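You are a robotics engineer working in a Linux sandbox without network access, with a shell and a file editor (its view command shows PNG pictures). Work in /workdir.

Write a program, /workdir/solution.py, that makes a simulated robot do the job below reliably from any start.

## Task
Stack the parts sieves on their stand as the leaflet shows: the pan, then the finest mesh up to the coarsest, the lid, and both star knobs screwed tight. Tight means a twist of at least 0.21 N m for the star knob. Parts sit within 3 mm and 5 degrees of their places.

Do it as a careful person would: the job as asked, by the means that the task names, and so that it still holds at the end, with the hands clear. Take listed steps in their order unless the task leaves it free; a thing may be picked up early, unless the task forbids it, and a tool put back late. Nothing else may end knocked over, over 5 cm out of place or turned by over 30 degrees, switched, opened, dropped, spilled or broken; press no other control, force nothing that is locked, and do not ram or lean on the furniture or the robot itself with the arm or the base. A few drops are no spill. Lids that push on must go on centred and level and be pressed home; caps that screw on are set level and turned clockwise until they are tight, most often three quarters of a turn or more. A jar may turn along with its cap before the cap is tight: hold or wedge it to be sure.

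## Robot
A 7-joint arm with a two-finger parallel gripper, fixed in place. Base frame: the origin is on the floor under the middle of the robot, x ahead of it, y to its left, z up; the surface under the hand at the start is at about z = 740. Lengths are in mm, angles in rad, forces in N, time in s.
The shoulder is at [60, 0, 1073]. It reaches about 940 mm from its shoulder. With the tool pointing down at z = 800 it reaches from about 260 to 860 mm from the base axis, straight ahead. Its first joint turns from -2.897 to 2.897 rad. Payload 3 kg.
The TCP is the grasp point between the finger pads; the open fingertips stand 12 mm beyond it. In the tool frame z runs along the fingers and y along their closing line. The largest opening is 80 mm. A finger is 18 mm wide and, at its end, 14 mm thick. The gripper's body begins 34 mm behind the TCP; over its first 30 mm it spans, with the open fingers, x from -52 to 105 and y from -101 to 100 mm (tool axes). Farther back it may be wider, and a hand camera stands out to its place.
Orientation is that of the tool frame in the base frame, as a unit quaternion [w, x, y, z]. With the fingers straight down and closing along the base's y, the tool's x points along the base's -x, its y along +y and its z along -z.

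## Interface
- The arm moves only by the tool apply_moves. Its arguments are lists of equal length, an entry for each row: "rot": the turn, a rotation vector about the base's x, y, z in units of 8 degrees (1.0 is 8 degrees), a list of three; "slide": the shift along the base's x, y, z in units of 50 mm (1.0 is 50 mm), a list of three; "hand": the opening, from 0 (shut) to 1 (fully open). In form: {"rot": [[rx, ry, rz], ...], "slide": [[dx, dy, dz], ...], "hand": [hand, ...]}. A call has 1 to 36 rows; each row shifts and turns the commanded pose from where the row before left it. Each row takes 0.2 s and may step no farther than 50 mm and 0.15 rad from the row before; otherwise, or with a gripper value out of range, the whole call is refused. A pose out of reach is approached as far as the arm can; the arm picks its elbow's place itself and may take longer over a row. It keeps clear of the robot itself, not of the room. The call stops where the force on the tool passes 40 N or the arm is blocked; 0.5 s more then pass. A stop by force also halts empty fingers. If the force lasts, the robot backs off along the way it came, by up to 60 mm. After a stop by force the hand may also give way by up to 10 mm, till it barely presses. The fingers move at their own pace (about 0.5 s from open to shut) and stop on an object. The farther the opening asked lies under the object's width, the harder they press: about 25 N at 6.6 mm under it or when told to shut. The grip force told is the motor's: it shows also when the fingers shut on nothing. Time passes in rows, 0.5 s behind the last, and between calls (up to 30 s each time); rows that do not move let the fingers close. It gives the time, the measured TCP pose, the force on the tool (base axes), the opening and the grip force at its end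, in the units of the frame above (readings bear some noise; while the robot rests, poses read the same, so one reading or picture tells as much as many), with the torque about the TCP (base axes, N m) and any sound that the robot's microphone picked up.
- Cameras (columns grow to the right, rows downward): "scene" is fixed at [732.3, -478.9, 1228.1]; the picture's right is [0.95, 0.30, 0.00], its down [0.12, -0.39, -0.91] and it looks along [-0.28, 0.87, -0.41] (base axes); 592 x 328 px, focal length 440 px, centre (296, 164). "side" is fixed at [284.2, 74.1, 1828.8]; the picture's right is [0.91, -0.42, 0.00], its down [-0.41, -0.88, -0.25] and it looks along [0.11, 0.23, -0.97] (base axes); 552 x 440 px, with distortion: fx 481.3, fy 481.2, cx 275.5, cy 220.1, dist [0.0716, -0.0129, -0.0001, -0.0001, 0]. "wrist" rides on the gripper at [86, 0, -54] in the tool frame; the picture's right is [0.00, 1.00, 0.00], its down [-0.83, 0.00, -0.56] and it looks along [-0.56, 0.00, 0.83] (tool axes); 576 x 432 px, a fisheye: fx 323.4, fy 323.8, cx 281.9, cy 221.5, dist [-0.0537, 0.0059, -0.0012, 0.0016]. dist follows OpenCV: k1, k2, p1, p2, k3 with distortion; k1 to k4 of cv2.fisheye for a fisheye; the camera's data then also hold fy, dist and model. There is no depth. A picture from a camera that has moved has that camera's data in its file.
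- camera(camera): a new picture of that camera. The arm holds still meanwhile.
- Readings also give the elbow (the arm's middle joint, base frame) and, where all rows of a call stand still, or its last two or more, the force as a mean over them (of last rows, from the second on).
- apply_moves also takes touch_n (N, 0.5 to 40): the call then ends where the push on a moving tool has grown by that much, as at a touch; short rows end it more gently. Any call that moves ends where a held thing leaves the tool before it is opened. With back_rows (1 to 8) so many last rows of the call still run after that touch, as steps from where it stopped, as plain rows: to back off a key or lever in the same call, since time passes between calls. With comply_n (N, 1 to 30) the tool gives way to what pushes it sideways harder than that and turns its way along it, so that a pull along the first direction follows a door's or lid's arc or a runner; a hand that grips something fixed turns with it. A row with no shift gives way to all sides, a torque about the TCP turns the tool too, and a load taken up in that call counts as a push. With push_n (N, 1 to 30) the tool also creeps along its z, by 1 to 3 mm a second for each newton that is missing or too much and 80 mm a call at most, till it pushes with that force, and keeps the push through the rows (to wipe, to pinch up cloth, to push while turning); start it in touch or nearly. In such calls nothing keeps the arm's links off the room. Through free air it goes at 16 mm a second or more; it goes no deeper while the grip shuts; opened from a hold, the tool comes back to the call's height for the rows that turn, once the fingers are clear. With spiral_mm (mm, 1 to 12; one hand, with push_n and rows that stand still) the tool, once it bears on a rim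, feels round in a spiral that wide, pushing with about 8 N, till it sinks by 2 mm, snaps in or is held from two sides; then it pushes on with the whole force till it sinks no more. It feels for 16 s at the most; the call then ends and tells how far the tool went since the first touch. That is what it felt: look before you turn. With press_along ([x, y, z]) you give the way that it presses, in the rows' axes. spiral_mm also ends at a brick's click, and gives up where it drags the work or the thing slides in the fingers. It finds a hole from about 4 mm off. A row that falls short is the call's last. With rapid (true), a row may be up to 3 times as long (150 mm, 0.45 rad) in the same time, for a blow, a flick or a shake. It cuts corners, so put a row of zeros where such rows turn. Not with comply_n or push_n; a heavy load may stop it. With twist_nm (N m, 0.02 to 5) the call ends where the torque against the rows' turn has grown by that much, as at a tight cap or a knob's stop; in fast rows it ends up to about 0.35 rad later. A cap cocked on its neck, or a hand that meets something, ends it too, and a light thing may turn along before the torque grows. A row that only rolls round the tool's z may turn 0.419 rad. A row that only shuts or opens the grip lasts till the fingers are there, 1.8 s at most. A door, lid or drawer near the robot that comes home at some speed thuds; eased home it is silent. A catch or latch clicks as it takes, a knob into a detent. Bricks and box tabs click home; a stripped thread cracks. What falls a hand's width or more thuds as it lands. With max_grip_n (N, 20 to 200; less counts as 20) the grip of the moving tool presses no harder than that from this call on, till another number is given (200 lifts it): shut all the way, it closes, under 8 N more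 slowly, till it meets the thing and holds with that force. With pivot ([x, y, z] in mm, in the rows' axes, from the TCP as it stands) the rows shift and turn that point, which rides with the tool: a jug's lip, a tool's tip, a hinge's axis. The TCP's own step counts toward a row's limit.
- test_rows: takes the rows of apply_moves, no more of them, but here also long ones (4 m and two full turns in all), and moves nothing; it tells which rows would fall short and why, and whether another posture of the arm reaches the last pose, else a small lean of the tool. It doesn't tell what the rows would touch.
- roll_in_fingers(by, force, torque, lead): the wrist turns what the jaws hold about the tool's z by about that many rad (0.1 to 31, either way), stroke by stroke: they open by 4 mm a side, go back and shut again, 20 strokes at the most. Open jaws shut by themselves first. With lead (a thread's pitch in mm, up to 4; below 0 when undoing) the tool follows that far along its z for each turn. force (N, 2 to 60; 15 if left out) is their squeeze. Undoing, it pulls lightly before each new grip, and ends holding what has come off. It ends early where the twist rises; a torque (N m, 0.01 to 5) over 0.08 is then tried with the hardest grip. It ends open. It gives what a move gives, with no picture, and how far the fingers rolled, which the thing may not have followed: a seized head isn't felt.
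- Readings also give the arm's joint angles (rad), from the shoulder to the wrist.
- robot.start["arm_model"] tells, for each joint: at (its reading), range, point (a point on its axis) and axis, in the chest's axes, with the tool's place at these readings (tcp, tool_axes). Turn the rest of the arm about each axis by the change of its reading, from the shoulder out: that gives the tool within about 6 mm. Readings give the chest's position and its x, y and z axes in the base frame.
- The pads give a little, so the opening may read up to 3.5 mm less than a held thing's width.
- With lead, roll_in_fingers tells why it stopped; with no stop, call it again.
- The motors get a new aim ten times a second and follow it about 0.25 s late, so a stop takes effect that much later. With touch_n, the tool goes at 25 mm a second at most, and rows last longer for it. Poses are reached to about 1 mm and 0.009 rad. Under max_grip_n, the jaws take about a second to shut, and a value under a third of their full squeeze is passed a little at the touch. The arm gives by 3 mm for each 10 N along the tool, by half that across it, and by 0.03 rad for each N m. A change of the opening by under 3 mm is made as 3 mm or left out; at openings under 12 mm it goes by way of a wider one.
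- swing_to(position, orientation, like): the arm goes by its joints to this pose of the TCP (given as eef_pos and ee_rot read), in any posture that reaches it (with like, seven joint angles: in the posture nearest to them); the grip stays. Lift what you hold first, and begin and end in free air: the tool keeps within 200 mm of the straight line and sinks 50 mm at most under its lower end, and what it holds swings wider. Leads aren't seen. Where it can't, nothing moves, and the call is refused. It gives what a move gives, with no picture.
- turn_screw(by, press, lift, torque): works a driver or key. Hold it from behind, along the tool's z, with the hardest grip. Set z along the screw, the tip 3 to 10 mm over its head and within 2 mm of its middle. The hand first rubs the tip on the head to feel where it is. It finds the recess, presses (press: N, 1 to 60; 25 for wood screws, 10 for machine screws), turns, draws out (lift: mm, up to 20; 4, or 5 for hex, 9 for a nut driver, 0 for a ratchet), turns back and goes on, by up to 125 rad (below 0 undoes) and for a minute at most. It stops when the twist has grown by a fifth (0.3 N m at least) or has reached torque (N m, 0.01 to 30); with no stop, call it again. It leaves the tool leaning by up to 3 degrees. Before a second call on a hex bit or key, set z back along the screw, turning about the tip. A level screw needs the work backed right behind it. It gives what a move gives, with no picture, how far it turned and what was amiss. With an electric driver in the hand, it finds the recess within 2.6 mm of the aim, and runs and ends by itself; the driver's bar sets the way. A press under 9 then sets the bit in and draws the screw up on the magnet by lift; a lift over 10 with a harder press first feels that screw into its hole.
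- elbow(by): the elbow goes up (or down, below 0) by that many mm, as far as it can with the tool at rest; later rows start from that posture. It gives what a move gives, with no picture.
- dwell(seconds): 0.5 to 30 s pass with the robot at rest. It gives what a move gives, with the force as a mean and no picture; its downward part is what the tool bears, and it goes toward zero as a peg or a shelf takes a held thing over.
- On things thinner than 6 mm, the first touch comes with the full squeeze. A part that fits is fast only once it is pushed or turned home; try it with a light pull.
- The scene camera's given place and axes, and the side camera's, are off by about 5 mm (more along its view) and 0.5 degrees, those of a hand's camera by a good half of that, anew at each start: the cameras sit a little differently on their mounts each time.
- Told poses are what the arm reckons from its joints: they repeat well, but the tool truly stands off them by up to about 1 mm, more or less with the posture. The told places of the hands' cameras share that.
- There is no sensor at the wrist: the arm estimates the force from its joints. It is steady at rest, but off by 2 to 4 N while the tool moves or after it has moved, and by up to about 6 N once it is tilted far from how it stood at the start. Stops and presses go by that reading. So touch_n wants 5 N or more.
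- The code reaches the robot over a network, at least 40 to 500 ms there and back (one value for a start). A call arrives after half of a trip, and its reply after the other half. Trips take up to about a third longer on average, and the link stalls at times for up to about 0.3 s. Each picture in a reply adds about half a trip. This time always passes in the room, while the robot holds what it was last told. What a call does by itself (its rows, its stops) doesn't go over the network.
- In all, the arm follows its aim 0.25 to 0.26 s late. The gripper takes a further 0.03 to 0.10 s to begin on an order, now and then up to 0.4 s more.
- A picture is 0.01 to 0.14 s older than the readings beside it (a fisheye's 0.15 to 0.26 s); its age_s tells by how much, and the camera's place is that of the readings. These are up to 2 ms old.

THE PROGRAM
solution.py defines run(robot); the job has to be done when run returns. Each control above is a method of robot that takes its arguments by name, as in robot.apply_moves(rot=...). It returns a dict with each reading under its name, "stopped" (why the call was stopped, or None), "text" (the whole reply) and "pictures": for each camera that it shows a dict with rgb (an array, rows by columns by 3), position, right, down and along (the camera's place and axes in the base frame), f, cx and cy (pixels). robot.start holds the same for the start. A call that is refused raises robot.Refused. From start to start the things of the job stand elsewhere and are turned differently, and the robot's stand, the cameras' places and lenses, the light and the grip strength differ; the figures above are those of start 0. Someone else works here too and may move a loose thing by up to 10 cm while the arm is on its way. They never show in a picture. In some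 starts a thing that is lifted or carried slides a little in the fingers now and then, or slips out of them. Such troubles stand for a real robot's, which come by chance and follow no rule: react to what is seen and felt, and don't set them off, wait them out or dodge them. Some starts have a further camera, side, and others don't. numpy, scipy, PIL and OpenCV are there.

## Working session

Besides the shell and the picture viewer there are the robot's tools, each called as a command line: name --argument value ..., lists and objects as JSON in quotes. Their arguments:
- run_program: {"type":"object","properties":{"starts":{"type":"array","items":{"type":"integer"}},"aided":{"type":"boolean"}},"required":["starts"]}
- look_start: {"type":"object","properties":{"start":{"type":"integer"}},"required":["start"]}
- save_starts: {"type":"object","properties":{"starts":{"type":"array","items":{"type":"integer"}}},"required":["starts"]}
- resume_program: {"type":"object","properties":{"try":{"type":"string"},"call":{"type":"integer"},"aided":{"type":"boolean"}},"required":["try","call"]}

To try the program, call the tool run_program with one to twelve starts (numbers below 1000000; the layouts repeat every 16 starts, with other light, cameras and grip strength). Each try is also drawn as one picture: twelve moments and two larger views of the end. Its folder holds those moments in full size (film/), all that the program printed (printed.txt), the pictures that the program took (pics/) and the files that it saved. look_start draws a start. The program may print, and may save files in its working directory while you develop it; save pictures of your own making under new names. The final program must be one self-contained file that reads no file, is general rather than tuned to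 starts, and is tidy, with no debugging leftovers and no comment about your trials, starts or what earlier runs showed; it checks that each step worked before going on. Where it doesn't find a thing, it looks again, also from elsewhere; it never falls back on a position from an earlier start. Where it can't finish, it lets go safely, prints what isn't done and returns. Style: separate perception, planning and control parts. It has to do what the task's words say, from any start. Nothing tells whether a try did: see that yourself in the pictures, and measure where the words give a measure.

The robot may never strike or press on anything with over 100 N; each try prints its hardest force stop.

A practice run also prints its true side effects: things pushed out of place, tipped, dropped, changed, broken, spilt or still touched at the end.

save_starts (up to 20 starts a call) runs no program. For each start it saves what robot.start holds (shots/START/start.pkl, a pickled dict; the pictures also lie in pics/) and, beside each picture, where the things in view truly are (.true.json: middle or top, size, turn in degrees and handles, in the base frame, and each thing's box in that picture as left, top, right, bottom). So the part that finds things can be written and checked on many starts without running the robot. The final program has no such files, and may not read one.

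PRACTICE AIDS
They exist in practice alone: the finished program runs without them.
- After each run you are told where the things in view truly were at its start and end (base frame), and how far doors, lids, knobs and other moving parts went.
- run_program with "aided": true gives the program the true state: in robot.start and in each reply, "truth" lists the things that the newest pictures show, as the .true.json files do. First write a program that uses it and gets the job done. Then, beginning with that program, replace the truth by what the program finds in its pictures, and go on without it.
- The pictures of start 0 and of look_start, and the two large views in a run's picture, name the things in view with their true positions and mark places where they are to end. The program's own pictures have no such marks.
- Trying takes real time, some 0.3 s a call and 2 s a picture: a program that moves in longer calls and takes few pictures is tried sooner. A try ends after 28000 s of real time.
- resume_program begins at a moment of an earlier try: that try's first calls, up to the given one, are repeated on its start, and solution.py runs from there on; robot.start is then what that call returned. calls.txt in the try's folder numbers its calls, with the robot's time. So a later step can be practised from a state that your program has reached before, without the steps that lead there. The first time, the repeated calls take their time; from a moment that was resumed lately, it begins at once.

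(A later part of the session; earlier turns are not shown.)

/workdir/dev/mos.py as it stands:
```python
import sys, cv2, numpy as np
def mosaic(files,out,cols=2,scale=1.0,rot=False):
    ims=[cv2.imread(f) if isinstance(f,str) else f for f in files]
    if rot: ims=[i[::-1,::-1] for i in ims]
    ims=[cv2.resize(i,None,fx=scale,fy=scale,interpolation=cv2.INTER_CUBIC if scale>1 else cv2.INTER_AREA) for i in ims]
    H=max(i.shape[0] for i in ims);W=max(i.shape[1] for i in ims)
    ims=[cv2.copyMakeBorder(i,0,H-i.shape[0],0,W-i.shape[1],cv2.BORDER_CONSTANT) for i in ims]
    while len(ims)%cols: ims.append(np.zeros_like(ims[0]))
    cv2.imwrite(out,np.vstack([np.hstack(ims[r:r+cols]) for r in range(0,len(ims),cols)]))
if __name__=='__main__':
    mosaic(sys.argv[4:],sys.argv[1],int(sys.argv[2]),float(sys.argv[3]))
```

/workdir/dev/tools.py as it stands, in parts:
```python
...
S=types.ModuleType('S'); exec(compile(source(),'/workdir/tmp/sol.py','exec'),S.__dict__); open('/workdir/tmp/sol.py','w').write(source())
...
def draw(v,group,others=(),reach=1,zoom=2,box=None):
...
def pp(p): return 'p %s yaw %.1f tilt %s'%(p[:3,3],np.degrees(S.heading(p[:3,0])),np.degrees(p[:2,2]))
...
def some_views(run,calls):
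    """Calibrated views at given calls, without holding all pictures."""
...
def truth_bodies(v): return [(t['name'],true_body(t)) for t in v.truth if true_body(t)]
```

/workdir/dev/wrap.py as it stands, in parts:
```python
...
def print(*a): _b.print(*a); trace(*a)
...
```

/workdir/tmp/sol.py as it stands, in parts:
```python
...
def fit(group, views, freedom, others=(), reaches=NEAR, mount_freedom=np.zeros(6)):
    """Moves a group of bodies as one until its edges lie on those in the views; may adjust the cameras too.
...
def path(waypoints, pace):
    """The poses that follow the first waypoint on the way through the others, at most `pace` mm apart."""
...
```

View /workdir/tmp/a.png

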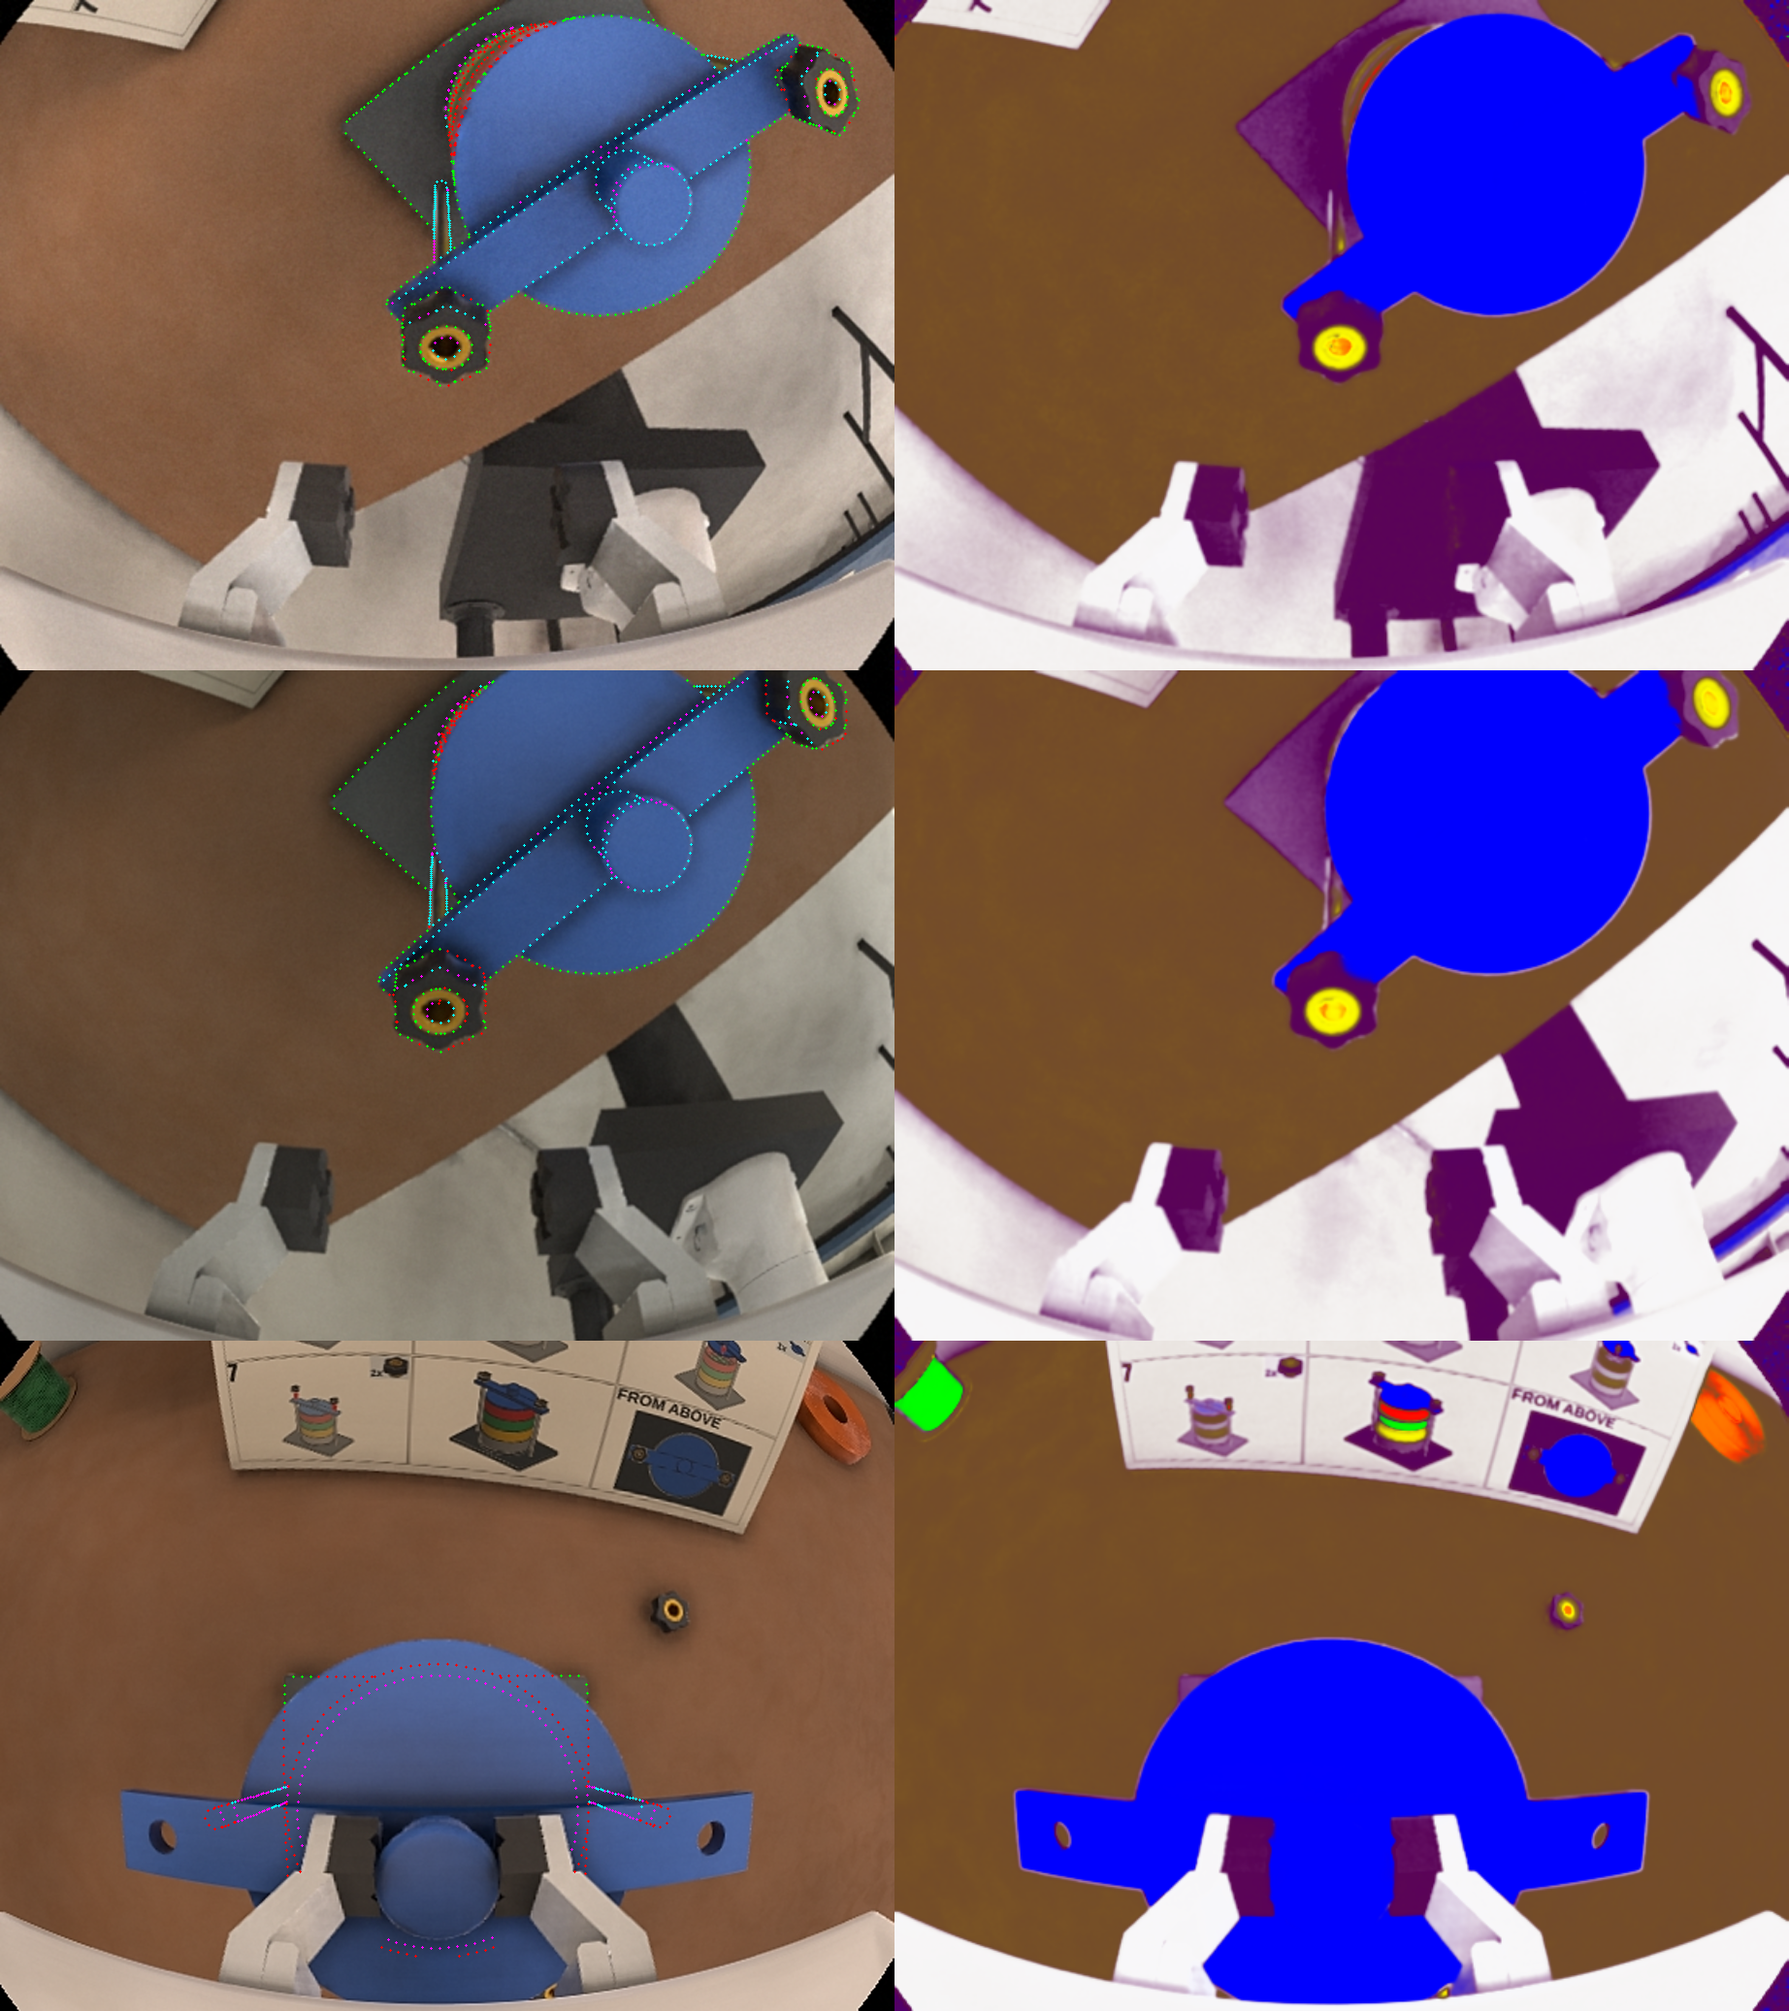

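```bash
cd /workdir; f=runs/023_start12/trace.txt; n=$(grep -n "offset first knob" $f | head -1 | cut -d: -f1); tail -n +$n $f | grep -v "apply [12]  ->.*gap 4\|  stand " | grep -n "pic\|push_n\|touch_n': 6\|screwed\|Setback\|held\|depth\|twist_nm.*stopped\|offset" | sed "s/('\(red\|gree\|yell\|grey\|sieve\)[^)]*)//g" | cut -c1-230 | head -60
```

```text
1: 241     offset first knob [  12.34 -199.93 -168.3 ] 2.2588727439225506e-06
3: 246 #112 pic 33 ('star knob', [657.0, -346.0], 740.0, 171.0, 0)
9: 256 #117 pic 34 ('star knob', [657.0, -347.0], 770.0, 171.0, 0)
10: 257     held first knob 0.82/115 p [ 0.31 -0.54 -0.24] yaw -1.4 tilt [ 0.86 -0.33]
12: 270 #120 pic 35 ('blue siev', [646.0, -70.0], 882.0, -90.0, 0) ('star knob', [645.0, -149.0], 928.0, -107.0, 1)
13: 271     held first knob 0.79/117 p [0.02 0.39 0.19] yaw 4.5 tilt [-1.09 -0.74]
15: 279 #122 apply 8 {'touch_n': 6} -> t 204.1 [645.3, -147.6, 923.2] F [0.2, -0.9, 0.9] M [0.21, 0.35, 0.1] gap 27.6/33 stopped in row 7: the force on the tool changed by as much as was aske 
16: 279     depth [ 0.3  -0.11 -0.15]
17: 297 #123 apply 23 {'push_n': 5, 'twist_nm': 0.35} -> t 209.5 [645.7, -146.8, 922.8] F [-4.1, 1.0, 4.9] M [-0.27, -0.46, -0.04] gap 27.6/32  
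18: 302 #124 apply 5 {'touch_n': 6} -> t 211.2 [645.7, -146.8, 922.8] F [-1.8, -0.3, -0.2] M [-0.07, -0.16, -0.08] gap 27.6/33 stopped in row 5: the force on the tool changed by as much as was aske 
20: 308 #127 pic 36  ('blue siev', [646.0, -70.0], 882.0, -90.0, 0) ('star knob', [645.0, -147.0], 908.0, 71.0, 0)
22: 308     offset first knob [ 0.94 -0.01 -1.51] 4.611306289117271
23: 308     offset second knob [ 122.28 -253.4  -168.3 ] 1.7075472925031877e-06
25: 314 #130 pic 37 ('star knob', [768.0, -246.0], 740.0, 127.0, 0) ('star knob', [645.0, -147.0], 908.0, 71.0, 0)
31: 323 #135 pic 38  ('star knob', [768.0, -246.0], 760.0, 127.0, 0) ('star knob', [645.0, -147.0], 908.0, 71.0, 0) 
32: 323     held second knob 0.81/120 p [ 1.46  0.24 -0.87] yaw 0.6 tilt [ 1.51 -0.33]
34: 333 #138 pic 39   ('blue siev', [646.0, -70.0], 882.0, -90.0, 0) ('star knob', [645.0, 5.0], 928.0, -151.0, 2) ('star knob', [645.0, -147.0], 908.0, 71.0, 0) 
35: 333     held second knob 0.81/123 p [ 0.08 -0.08 -0.05] yaw 1.1 tilt [0.11 0.18]
37: 340 #140 apply 8 {'touch_n': 6} -> t 240.2 [645.8, 6.3, 927.8] F [-3.0, -0.3, 0.2] M [0.14, -0.03, -0.1] gap 28.3/33 stopped in row 8: the force on the tool changed by as much as was aske 
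38: 340     depth [ 0.23  1.41 -0.36]
39: 360 #141 apply 23 {'push_n': 5, 'twist_nm': 0.35} -> t 247.6 [645.6, 7.9, 927.2] F [-4.3, -6.0, 6.5] M [0.23, -0.03, -0.16] gap 28.3/33  
40: 365 #142 apply 5 {'touch_n': 6} -> t 249.5 [645.6, 7.9, 927.2] F [-1.2, -2.0, -0.1] M [0.25, -0.11, -0.15] gap 28.3/33 stopped in row 5: the force on the tool changed by as much as was aske 
42: 370 #145 pic 40 ('star knob', [645.0, 7.0], 908.0, 29.0, 0)
44: 371     offset second knob [-0.03 -0.75 -2.1 ] 3.3083516442685714
46: 378 #148 pic 41 ('blue siev', [646.0, -70.0], 882.0, -90.0, 0) ('star knob', [645.0, 7.0], 908.0, 29.0, 0) ('star knob', [645.0, -147.0], 908.0, 71.0, 0)
50: 391 #154 apply 11 {'twist_nm': 0.28} -> t 272.5 [645.5, 7.6, 922.7] F [0.2, 0.1, 0.4] M [-0.1, 0.13, -0.16] gap 28.6/33 stopped in row 3: the torque grew by the amount asked; the commanded p 
51: 391     screwed second knob True 1.9369948118733191
54: 398 #159 pic 42 ('star knob', [645.0, -147.0], 908.0, 71.0, 0)
83: 542     screwed first knob False 7.799670574497554
86: 548 #200 pic 43 ('star knob', [645.0, -147.0], 902.0, 153.0, 0)
91: 565     screwed first knob False 8.499738924634585
94: 573 #211 pic 44 ('star knob', [645.0, -147.0], 901.0, -48.0, 0)
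99: 588     screwed first knob False 9.201332602459047
102: 598 #222 pic 45 ('blue siev', [646.0, -71.0], 880.0, -90.0, 2) ('star knob', [645.0, -147.0], 900.0, 110.0, 0)
106: 615 #228 apply 9 {'twist_nm': 0.28} -> t 419.6 [645.8, -147.3, 915.9] F [0.3, -2.2, 1.0] M [0.31, 0.07, -0.1] gap 27.6/33 stopped in row 9: the torque grew by the amount asked; the commanded p 
107: 615     screwed first knob True 9.83712484447085
110: 623 #233 pic 46 ('blue siev', [646.0, -71.0], 880.0, -90.0, 3) ('star knob', [645.0, -147.0], 900.0, -85.0, 0)
140: 657 #255 pic 47 ('blue siev', [646.0, -71.0], 879.0, -90.0, 3) ('star knob', [645.0, 7.0], 908.0, -3.0, 0)
216: 728 Setback: the second knob does not get tight.
219: 732 #301 pic 48
221: 735 #304 pic 49
223: 738 #307 pic 50
226: 745 #310 pic 51 ('star knob', [645.0, 7.0], 907.0, 90.0, 0)
228: 749 #313 pic 52 ('blue siev', [646.0, -71.0], 879.0, -90.0, 3) ('star knob', [645.0, 7.0], 907.0, 90.0, 0) ('star knob', [645.0, -147.0], 899.0, -161.0, 0)
231: 753     offset second knob [-2.17  1.96 -0.62] 4.671366550447319
233: 759 #316 pic 53 ('blue siev', [646.0, -71.0], 879.0, -90.0, 3) ('star knob', [645.0, 7.0], 907.0, 90.0, 0)
237: 794 #320 apply 23 {'push_n': 5, 'twist_nm': 0.35} -> t 555.1 [646.0, 6.8, 922.2] F [3.0, -0.3, 5.5] M [-0.21, 0.36, -0.02] gap 28.6/33  
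238: 798 #321 apply 5 {'touch_n': 6} -> t 556.6 [646.0, 6.8, 922.2] F [3.2, 0.2, 0.1] M [-0.01, 0.37, -0.1] gap 28.6/33 stopped in row 3: the force on the tool changed by as much as was aske 
240: 803 #324 pic 54 ('star knob', [645.0, 7.0], 906.0, -90.0, 0)
242: 804     offset second knob [-1.68  1.57 -0.93] 4.234195742410052
244: 810 #327 pic 55 ('blue siev', [646.0, -71.0], 880.0, -90.0, 2) ('star knob', [645.0, 7.0], 906.0, -90.0, 0)
245: 818 Setback: the stand is not where it was.
249: 827 #332 pic 56 ('blue siev', [646.0, -71.0], 880.0, -90.0, 2) ('star knob', [645.0, 7.0], 906.0, -90.0, 0)
250: 835 Setback: the stand is not where it was.
254: 846 #337 pic 57 ('blue siev', [646.0, -71.0], 880.0, -90.0, 2) ('star knob', [645.0, 7.0], 906.0, -90.0, 0)
255: 854 Setback: the stand is not where it was.
259: 862 #342 pic 58 ('blue siev', [646.0, -71.0], 880.0, -90.0, 2) ('star knob', [645.0, 7.0], 906.0, -90.0, 0)
260: 870 Setback: the stand is not where it was.
```

```bash
cd /workdir; f=runs/023_start9/trace.txt; n=$(grep -n "offset first knob" $f | head -1 | cut -d: -f1); tail -n +$n $f | grep -v "apply [12]  ->.*gap 4\|  stand " | grep -n "pic\|push_n\|touch_n': 6\|screwed\|Setback\|held\|depth\|twist_nm.*stopped\|offset" | sed "s/('\(red\|gree\|yell\|grey\|sieve\)[^)]*)//g" | cut -c1-230 | head -64
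```

```text
1: 338     offset first knob [-102.  -111.4 -168.3] 0.0
3: 341 #167 pic 47 ('star knob', [494.0, 276.0], 740.0, 145.0, 0)
9: 350 #172 pic 48 ('star knob', [494.0, 276.0], 770.0, 146.0, 0)
10: 350     held first knob 0.80/107 p [-0.05 -0.04 -0.63] yaw 2.1 tilt [0.93 0.94]
12: 356 #175 pic 49 ('blue siev', [541.0, 442.0], 882.0, -45.0, 0) ('star knob', [597.0, 387.0], 928.0, -174.0, 1)
13: 356     held first knob 0.80/115 p [-0.17 -0.4   0.28] yaw 1.1 tilt [-0.15  0.04]
15: 363 #177 apply 8 {'touch_n': 6} -> t 264.4 [596.0, 386.9, 923.2] F [-1.6, -0.3, 1.3] M [-0.01, -0.02, 0.08] gap 27.5/26 stopped in row 8: the force on the tool changed by as much as was aske 
16: 363     depth [-0.06 -0.7  -0.45]
17: 381 #178 apply 23 {'push_n': 5, 'twist_nm': 0.35} -> t 269.6 [595.3, 388.3, 922.5] F [-4.0, 0.6, 5.7] M [0.11, 0.11, -0.2] gap 27.5/26  
18: 385 #179 apply 5 {'touch_n': 6} -> t 271.2 [595.2, 388.3, 922.5] F [-0.1, 0.5, 1.5] M [0.17, 0.1, -0.2] gap 27.5/26 stopped in row 5: the force on the tool changed by as much as was aske 
20: 390 #182 pic 50  ('blue siev', [541.0, 442.0], 882.0, -45.0, 0) ('star knob', [595.0, 388.0], 908.0, 14.0, 0)
22: 390     offset first knob [-0.24 -0.09 -1.33] 4.431687074087817
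23: 390     offset second knob [ 254.84  -88.46 -168.3 ] 1.7075472925031877e-06
25: 396 #185 pic 51 ('star knob', [741.0, 407.0], 740.0, 155.0, 0) ('star knob', [595.0, 388.0], 908.0, 14.0, 0)
31: 406 #190 pic 52 ('star knob', [740.0, 407.0], 759.0, 156.0, 1)
32: 406     held second knob 0.86/117 p [ 0.07  0.21 -1.27] yaw 1.5 tilt [1.28 0.81]
34: 413 #193 pic 53    ('blue siev', [541.0, 442.0], 882.0, -45.0, 0) ('star knob', [487.0, 496.0], 927.0, -155.0, 2) ('star knob', [595.0, 388.0], 908.0, 14.0, 0) 
35: 414     held second knob 0.88/116 p [ 0.06 -0.21  0.06] yaw -1.0 tilt [-0.59  0.75]
37: 421 #195 apply 8 {'touch_n': 6} -> t 296.0 [488.6, 495.4, 930.5] F [-0.1, 0.5, 1.2] M [0.13, 0.03, -0.02] gap 27.5/26 stopped in row 7: the force on the tool changed by as much as was aske 
38: 421     depth [0.44 0.14 2.05]
39: 438 #196 apply 23 {'push_n': 5, 'twist_nm': 0.35} -> t 301.2 [485.0, 497.6, 929.7] F [-3.8, 1.4, 3.8] M [0.17, -0.09, -0.04] gap 27.5/26  
40: 442 #197 apply 5 {'touch_n': 6} -> t 302.6 [485.1, 497.6, 929.7] F [-3.6, 0.6, 0.5] M [0.25, -0.11, 0.0] gap 27.5/26 stopped in row 4: the force on the tool changed by as much as was aske 
42: 446 #200 pic 54 ('star knob', [487.0, 496.0], 908.0, 35.0, 0)
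44: 447     offset second knob [ 0.75 -0.42 -2.02] 3.109644538037637
46: 454 #203 pic 55 ('blue siev', [541.0, 442.0], 882.0, -45.0, 0) ('star knob', [487.0, 496.0], 908.0, 35.0, 0)
50: 471 #209 apply 12 {'twist_nm': 0.28} -> t 323.6 [486.2, 495.7, 922.3] F [-0.8, 0.0, 0.8] M [0.12, -0.11, -0.06] gap 28.4/26 stopped in row 8: the torque grew by the amount asked; the commanded p 
51: 471     screwed second knob True 2.2710176591234585
54: 478 #214 pic 56 ('star knob', [595.0, 388.0], 908.0, 14.0, 0)
62: 517 #225 apply 13 {'twist_nm': 0.28} -> t 351.3 [595.5, 387.6, 921.3] F [-3.2, 1.5, -0.6] M [-0.11, -0.27, -0.09] gap 27.5/26 stopped in row 11: the torque grew by the amount asked; the commanded  
63: 517     screwed first knob True 3.4873567130085803
66: 525 #230 pic 57 ('star knob', [595.0, 388.0], 906.0, -102.0, 0)
145: 621 Setback: the first knob does not get tight.
148: 629 #280 pic 58
150: 632 #283 pic 59
152: 635 #286 pic 60
155: 642 #289 pic 61  ('blue siev', [542.0, 442.0], 882.0, -45.0, 0) ('star knob', [486.0, 496.0], 907.0, -94.0, 0) ('star knob', [595.0, 387.0], 905.0, -9.0, 0)
157: 646 #292 pic 62 ('star knob', [595.0, 387.0], 905.0, -9.0, 0)
160: 654 #295 pic 63 ('blue siev', [542.0, 442.0], 882.0, -45.0, 0) ('star knob', [595.0, 387.0], 905.0, -9.0, 0)
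162: 658 #298 pic 64 ('star knob', [595.0, 387.0], 905.0, -9.0, 0)
165: 662     offset first knob [ 0.94  0.24 -3.15] 3.6202777229384613
167: 666 #301 pic 65 ('blue siev', [542.0, 442.0], 882.0, -45.0, 0) ('star knob', [595.0, 387.0], 905.0, -9.0, 0)
171: 678 #305 apply 23 {'push_n': 5, 'twist_nm': 0.35} -> t 457.4 [595.3, 387.1, 919.8] F [-6.1, -1.9, 5.1] M [0.1, -0.01, -0.16] gap 28.7/26  
172: 680 #306 apply 5 {'touch_n': 6} -> t 458.4 [595.3, 387.1, 919.8] F [-4.8, -1.2, 1.8] M [0.11, -0.03, -0.17] gap 28.7/26 stopped in row 2: the force on the tool changed by as much as was aske 
174: 682 #309 pic 66 ('blue siev', [542.0, 442.0], 882.0, -45.0, 0) ('star knob', [595.0, 387.0], 905.0, 170.0, 0)
176: 683     offset first knob [-0.49  1.39 -5.76] 2.544541036532491
178: 686 #312 pic 67 ('blue siev', [542.0, 442.0], 882.0, -45.0, 0) ('star knob', [486.0, 496.0], 907.0, -94.0, 0) ('star knob', [595.0, 387.0], 905.0, 170.0, 0)
203: 758     screwed second knob False 7.798704897758853
206: 765 #348 pic 68 ('blue siev', [538.0, 448.0], 882.0, -46.0, 0) ('star knob', [592.0, 392.0], 905.0, 169.0, 0)
219: 846     screwed first knob False 7.799613613562087
222: 859 #369 pic 69 ('blue siev', [538.0, 447.0], 882.0, -47.0, 0) ('star knob', [486.0, 503.0], 902.0, 94.0, 0)
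227: 882     screwed second knob False 8.501588693062217
230: 894 #380 pic 70 ('star knob', [592.0, 391.0], 902.0, 76.0, 0)
234: 912 #386 apply 9 {'twist_nm': 0.28} -> t 612.6 [592.8, 392.4, 916.4] F [-1.1, 0.1, 1.0] M [0.18, -0.16, -0.07] gap 28.4/26 stopped in row 6: the torque grew by the amount asked; the commanded p 
235: 912     screwed first knob True 8.231278497818607
238: 918 #391 pic 71 ('blue siev', [538.0, 447.0], 882.0, -47.0, 0) ('star knob', [486.0, 503.0], 901.0, -109.0, 0)
242: 929 #397 apply 9 {'twist_nm': 0.28} -> t 628.2 [486.1, 503.3, 916.5] F [-1.4, 2.9, 1.0] M [0.35, -0.09, -0.05] gap 28.7/26 stopped in row 4: the torque grew by the amount asked; the commanded p 
243: 929     screwed second knob True 8.738355873840192
246: 933 #402 pic 72 ('star knob', [592.0, 391.0], 901.0, -48.0, 0)
278: 964 #425 pic 73  ('blue siev', [538.0, 447.0], 882.0, -47.0, 0) ('star knob', [486.0, 503.0], 901.0, -178.0, 0) ('star knob', [592.0, 391.0], 901.0, -145.0, 0)
292: 980 #439 pic 74 ('blue siev', [538.0, 447.0], 882.0, -47.0, 0) ('star knob', [592.0, 391.0], 901.0, -145.0, 0)
312:1011 #456 pic 75
```

```bash
cd /workdir; for r in 3 8; do f=runs/023_start$r/trace.txt; n=$(grep -n "offset first knob" $f | head -1 | cut -d: -f1); grep "see .* knob" $f | head -2; tail -n +$n $f | grep -v "apply [12]  ->.*gap 4\|  stand \|pic" | head -$([ $r = 3 ] && echo 36 || echo 48) | sed 's/ F \[.*gap/ gap/' | cut -c1-200; echo; done
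```

```text
  33     see first knob 0.72/186 p [793.58 102.7  740.  ] yaw -0.7 tilt [0. 0.]
  34     see second knob 0.60/179 p [ 756.61 -144.02  740.  ] yaw -11.3 tilt [0. 0.]
 219     offset first knob [ 147.82  -53.35 -168.3 ] 1.4787793334710982e-06
 223 #111 apply 11  -> t 161.6 [803.5, 96.6, 823.5] gap 44.0/0  
 225     see first knob 0.77/104 p [797.42  99.83 732.69] yaw -4.6 tilt [-2.42  3.18]
 226 Setback: there is no room to take the first knob.
 228 #113 apply 1  -> t 164.2 [803.5, 96.7, 823.8] gap 60.0/0  
 229 #114 apply 6  -> t 166.1 [814.4, 90.5, 893.0] gap 60.0/0  
 232 #116 apply 13  -> t 169.5 [578.0, -192.7, 1129.3] gap 60.0/0  
 236 #119 apply 8  -> t 172.3 [607.9, 73.6, 1128.8] gap 60.0/0  
 239 #122 apply 8  -> t 175.1 [509.1, 323.1, 1129.0] gap 60.0/0  
 242     see second knob 0.67/165 p [ 756.66 -144.49  740.  ] yaw -12.4 tilt [0. 0.]
 243     spots [('0.28', array([753., -31., 929.])), ('0.24', array([796., 102., 754.])), ('0.18', array([743., -31., 929.])), ('0.13', array([753., 115., 900.])), ('0.10', array([753., 127., 813.])),
 246 #125 apply 13  -> t 180.9 [748.4, -29.8, 1015.6] gap 60.0/0  
 252 #128 apply 16  -> t 185.3 [751.5, -36.7, 1017.2] gap 60.0/0  
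 257     tumbled first knob [752.87 -31.49 929.  ] 2 0.31/191 p [776.88  27.7  888.02] yaw 38.1 tilt [48.92  0.98]
 261 #131 apply 14  -> t 192.8 [720.8, 131.9, 970.1] gap 60.0/0  
 269 #134 apply 30  -> t 200.2 [833.0, 88.1, 898.9] gap 60.0/0  
 274     tumbled first knob [796. 102. 754.] 2 0.80/137 p [794.31 102.73 740.04] yaw 59.7 tilt [-2.69 -0.7 ]
 274     see first knob 0.79/137 p [793.6  102.57 740.  ] yaw 59.6 tilt [0. 0.]
 274     offset first knob [ 148.17  -53.27 -168.3 ] 1.2074182697257333e-06
 285 #137 apply 31  -> t 211.7 [804.6, 96.5, 824.3] gap 44.0/0  
 287     see first knob 0.77/93 p [804.25  96.48 730.94] yaw 59.3 tilt [-21.35  12.24]
 288 Setback: there is no room to take the first knob.
 290 #139 apply 1  -> t 214.5 [804.6, 96.6, 824.4] gap 60.0/0  
 292 #140 apply 6  -> t 216.3 [815.2, 89.9, 893.2] gap 60.0/0  
 295 #142 apply 13  -> t 219.8 [579.3, -193.2, 1128.7] gap 60.0/0  
 298 #145 apply 8  -> t 222.6 [608.9, 73.4, 1128.4] gap 60.0/0  
 302 #148 apply 8  -> t 225.5 [510.6, 322.9, 1128.4] gap 60.0/0  
 304     see second knob 0.58/160 p [ 756.33 -143.76  740.  ] yaw -12.5 tilt [0. 0.]
 305     spots [('0.36', array([753., -31., 929.])), ('0.23', array([796., 104., 754.])), ('0.12', array([753., 113., 900.])), ('0.10', array([726., 131., 929.])), ('0.10', array([754., 125., 813.])),
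 309 #151 apply 13  -> t 231.2 [748.1, -28.8, 1016.0] gap 60.0/0  
 314 #154 apply 16  -> t 235.6 [750.9, -35.8, 1016.3] gap 60.0/0  
 319     tumbled first knob [752.98 -31.3  929.  ] 2 0.13/180 p [801.67   6.84 938.45] yaw -79.4 tilt [-50.55   4.53]
 325 #157 apply 14  -> t 243.7 [720.1, 134.8, 969.5] gap 60.0/0  
 332 #160 apply 30  -> t 250.9 [832.7, 89.9, 898.4] gap 60.0/0  
 336     tumbled first knob [796. 104. 754.] 2 0.38/106 p [782.96 106.75 738.64] yaw -119.3 tilt [-28.58  11.58]
 343 #163 apply 29  -> t 261.0 [747.0, 113.6, 987.1] gap 60.0/0  

  29     see first knob 0.76/196 p [412.01 440.96 740.  ] yaw 33.6 tilt [0. 0.]
  30     see second knob 0.69/191 p [489.85 370.68 740.  ] yaw 14.3 tilt [0. 0.]
 234     offset first knob [ 100.7    53.51 -168.3 ] 1.2074182697257333e-06
 240 #118 apply 28  -> t 171.3 [421.5, 447.3, 827.9] gap 44.4/0  
 242     see first knob 0.72/93 p [418.88 442.88 731.82] yaw 29.8 tilt [-10.31   0.93]
 244 Setback: there is no room to take the first knob.
 245 #120 apply 1  -> t 174.5 [421.5, 447.3, 828.0] gap 60.3/0  
 247 #121 apply 6  -> t 176.3 [431.8, 454.7, 896.7] gap 60.3/0  
 249 #123 apply 8  -> t 178.6 [500.8, 339.0, 1121.5] gap 60.3/0  
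 252 #126 apply 8  -> t 181.3 [288.8, 507.1, 1121.0] gap 60.3/0  
 255 #129 apply 8  -> t 183.9 [24.0, 555.9, 1120.6] gap 60.3/0  
 258     see second knob 0.67/194 p [489.87 370.25 740.  ] yaw 17.4 tilt [0. 0.]
 259     spots [('0.38', array([413., 442., 754.])), ('0.16', array([394., 442., 813.])), ('0.12', array([416., 437., 784.])), ('0.12', array([417., 422., 813.])), ('0.11', array([407., 441., 784.])),
 263 #132 apply 18  -> t 190.6 [432.1, 460.6, 829.9] gap 60.3/0  
 269 #135 apply 25  -> t 196.8 [439.9, 437.1, 829.0] gap 60.3/0  
 275     tumbled first knob [412.85 442.04 754.  ] 2 0.81/184 p [412.83 441.19 740.03] yaw 34.5 tilt [-2.47  0.44]
 275     see first knob 0.82/180 p [412.16 441.33 740.  ] yaw 34.5 tilt [0. 0.]
 275     offset first knob [ 100.52   53.32 -168.3 ] 1.2074182697257333e-06
 282 #138 apply 22  -> t 206.0 [422.8, 448.7, 828.2] gap 44.4/0  
 284     see first knob 0.73/92 p [418.14 442.31 733.12] yaw 29.8 tilt [-7.61  0.91]
 285 Setback: there is no room to take the first knob.
 287 #140 apply 1  -> t 208.8 [422.8, 448.3, 828.3] gap 60.3/0  
 289 #141 apply 6  -> t 210.6 [432.5, 455.3, 897.5] gap 60.3/0  
 291 #143 apply 8  -> t 212.9 [501.5, 340.0, 1122.4] gap 60.3/0  
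 294 #146 apply 8  -> t 215.6 [290.2, 507.8, 1121.2] gap 60.3/0  
 297 #149 apply 8  -> t 218.2 [25.4, 556.0, 1121.5] gap 60.3/0  
 300     see second knob 0.67/195 p [490.18 370.43 740.  ] yaw 16.6 tilt [0. 0.]
 301     spots [('0.38', array([413., 442., 754.])), ('0.15', array([415., 438., 784.])), ('0.14', array([394., 442., 813.])), ('0.13', array([410., 444., 784.])), ('0.13', array([417., 423., 813.])),
 305 #152 apply 18  -> t 224.8 [433.5, 461.3, 830.1] gap 60.3/0  
 311 #155 apply 25  -> t 230.9 [441.3, 437.6, 829.7] gap 60.3/0  
 316     tumbled first knob [412.85 442.04 754.  ] 2 0.82/181 p [412.81 441.25 740.19] yaw 33.4 tilt [-2.64  0.55]
 316     see first knob 0.81/178 p [412.06 441.43 740.  ] yaw 31.9 tilt [0. 0.]
 316     offset first knob [ 100.08   53.44 -168.3 ] 1.2074182697257333e-06
 324 #158 apply 22  -> t 240.8 [423.1, 449.4, 831.4] gap 44.4/0  
 325     see first knob 0.79/92 p [415.74 443.68 732.67] yaw 31.4 tilt [-1.72 -2.48]
 328     see first knob 0.81/90 p [415.05 443.37 734.  ] yaw 33.7 tilt [ 0.09 -1.69]
 330 #163 apply 5  -> t 244.7 [419.7, 445.3, 791.6] gap 44.4/0  
 331 #164 apply 10 {'touch_n': 8} -> t 247.3 [414.7, 442.3, 757.5] gap 44.4/0  
 333 #165 apply 1  -> t 248.3 [414.7, 442.3, 757.5] gap 27.6/36  
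 335 #166 apply 4  -> t 249.7 [414.0, 442.5, 794.3] gap 27.6/36  
 336     held first knob 0.83/101 p [-1.65 -0.13  5.05] yaw -0.5 tilt [2.28 1.86]
 346 #169 apply 15  -> t 255.1 [312.3, 388.3, 946.9] gap 27.6/37  
 347     held first knob 0.85/104 p [-0.35  0.12  0.27] yaw 0.5 tilt [ 0.35 -0.44]
 350 #171 apply 2  -> t 256.9 [312.7, 389.3, 946.9] gap 27.6/36  
 355 #172 apply 8 {'touch_n': 6} -> t 258.9 [313.1, 390.2, 927.5] gap 27.6/36 stopped in row 7: the force on the tool changed by as much as was aske 
 355     depth [-0.17  0.26  1.49]
 374 #173 apply 15 {'push_n': 5, 'twist_nm': 0.35} -> t 264.9 [313.5, 385.9, 925.3] gap 27.6/36  
 378 #174 apply 5 {'touch_n': 6} -> t 266.4 [313.5, 385.9, 925.3] gap 27.6/36 stopped in row 4: the force on the tool changed by as much as was aske 
 381 #176 apply 6  -> t 269.1 [318.1, 379.8, 995.3] gap 43.5/0  
 382     see first knob 0.81/89 p [313.93 386.27 903.52] yaw -48.8 tilt [-0.03 -0.93]
```

```bash
cd /workdir; cat > tmp/t6.py <<'E'
import sys,time; sys.path.insert(0,'/workdir/dev')
from tools import *
ims=[]
for run,c in (('023_start8',119),('023_start3',112)):
    _,(v,),st=some_views(run,[c]); B=truth_bodies(v)
    k=min([b for n,b in B if 'knob' in n],key=lambda b:np.linalg.norm((b.pose-v.pose)[:3,3])); oth=[b for n,b in B if b is not k]
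    for free in (S.FREE,S.RESTING):
        f=S.fit([k],[v],free,oth); print(f[1:],pp(f.pose),'true',pp(k.pose))
    f=S.fit([k],[v],S.FREE,oth)
    ims+=[cv2.resize(v.pic['rgb'][...,::-1],None,fx=1.1,fy=1.1),draw(v,[k],oth,zoom=6,box=240),draw(v,[k._replace(pose=f.pose)],oth,zoom=6,box=240)]
mosaic(ims,'tmp/a.png',3,1)
E
python3 tmp/t6.py;  grep -B8 -A3 "limit at 40" runs/023_start8/trace.txt | cut -c1-260
```

```text
(np.float64(0.7181818181818181), 95) p [417.85 442.55 732.78] yaw -149.9 tilt [-8.06  1.4 ] true p [413. 441. 740.] yaw -147.0 tilt [0. 0.]
(np.float64(0.7663551401869159), 92) p [412.3 441.3 740. ] yaw -148.9 tilt [0. 0.] true p [413. 441. 740.] yaw -147.0 tilt [0. 0.]
(np.float64(0.7391304347826086), 100) p [797.78  98.7  731.68] yaw -62.0 tilt [-2.41  6.29] true p [793. 104. 740.] yaw -61.0 tilt [0. 0.]
(np.float64(0.7217391304347827), 100) p [793.73 102.67 740.  ] yaw -61.9 tilt [0. 0.] true p [793. 104. 740.] yaw -61.0 tilt [0. 0.]
 395 #184 apply 3  -> t 282.6 [489.8, 370.9, 774.1] F [1.7, -1.7, 0.3] M [0.1, 0.11, -0.03] gap 27.6/36  
 396 #185 pic 53 ('star knob', [490.0, 370.0], 760.0, 77.0, 0)
 397     held second knob 0.79/112 p [0.56 1.32 0.35] yaw -1.5 tilt [0.64 0.52]
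 406 #187 apply 20  -> t 288.0 [202.7, 495.5, 942.4] F [-0.2, -0.9, 0.6] M [0.08, -0.05, 0.09] gap 27.6/36  
 407 #188 pic 54 ('green med', [258.0, 442.0], 818.0, 170.0, 0) ('red coars', [258.0, 442.0], 850.0, -72.0, 0) ('blue siev', [258.0, 442.0], 882.0, 135.0, 0) ('star knob', [312.0, 387.0], 908.0, 131.0, 0) ('star knob', [203.0, 495.0], 928.0, 167.0, 1) ('sieve 
 407     held second knob 0.81/113 p [-0.13 -0.24  0.14] yaw 4.7 tilt [0.2  0.13]
 408     stand 0.86/209 p [256.47 440.91 740.  ] yaw -44.8 tilt [0. 0.]
 410 #189 apply 2  -> t 289.7 [203.9, 494.5, 942.1] F [-0.1, -1.0, 0.7] M [0.03, -0.04, 0.06] gap 27.6/36  
 415 #190 apply 8 {'touch_n': 6} -> t 291.6 [203.1, 496.1, 924.3] F [0.3, 0.0, -0.8] M [-0.01, -0.02, 0.08] gap 27.6/36 stopped in row 7: the force on the tool passed its limit at 40 N (the  
 415 Setback: stopped in row 7: the force on the tool passed its limit at 40 N (the readings are from after the stop); the commanded pose is now the measured one.
 417 #191 apply 1  -> t 292.4 [203.2, 496.1, 924.4] F [-0.2, -0.1, -0.8] M [-0.01, -0.02, 0.09] gap 27.6/36  
 423 #193 apply 11  -> t 295.4 [31.2, 568.3, 769.0] F [0.8, -1.3, 0.6] M [0.08, -0.01, -0.05] gap 27.6/36  
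 427 #194 apply 6 {'touch_n': 6} -> t 297.2 [30.3, 569.0, 754.7] F [0.3, -1.8, 0.6] M [0.09, 0.0, 0.13] gap 27.6/36 stopped in row 6: the force on the tool changed by as much as was aske 
```

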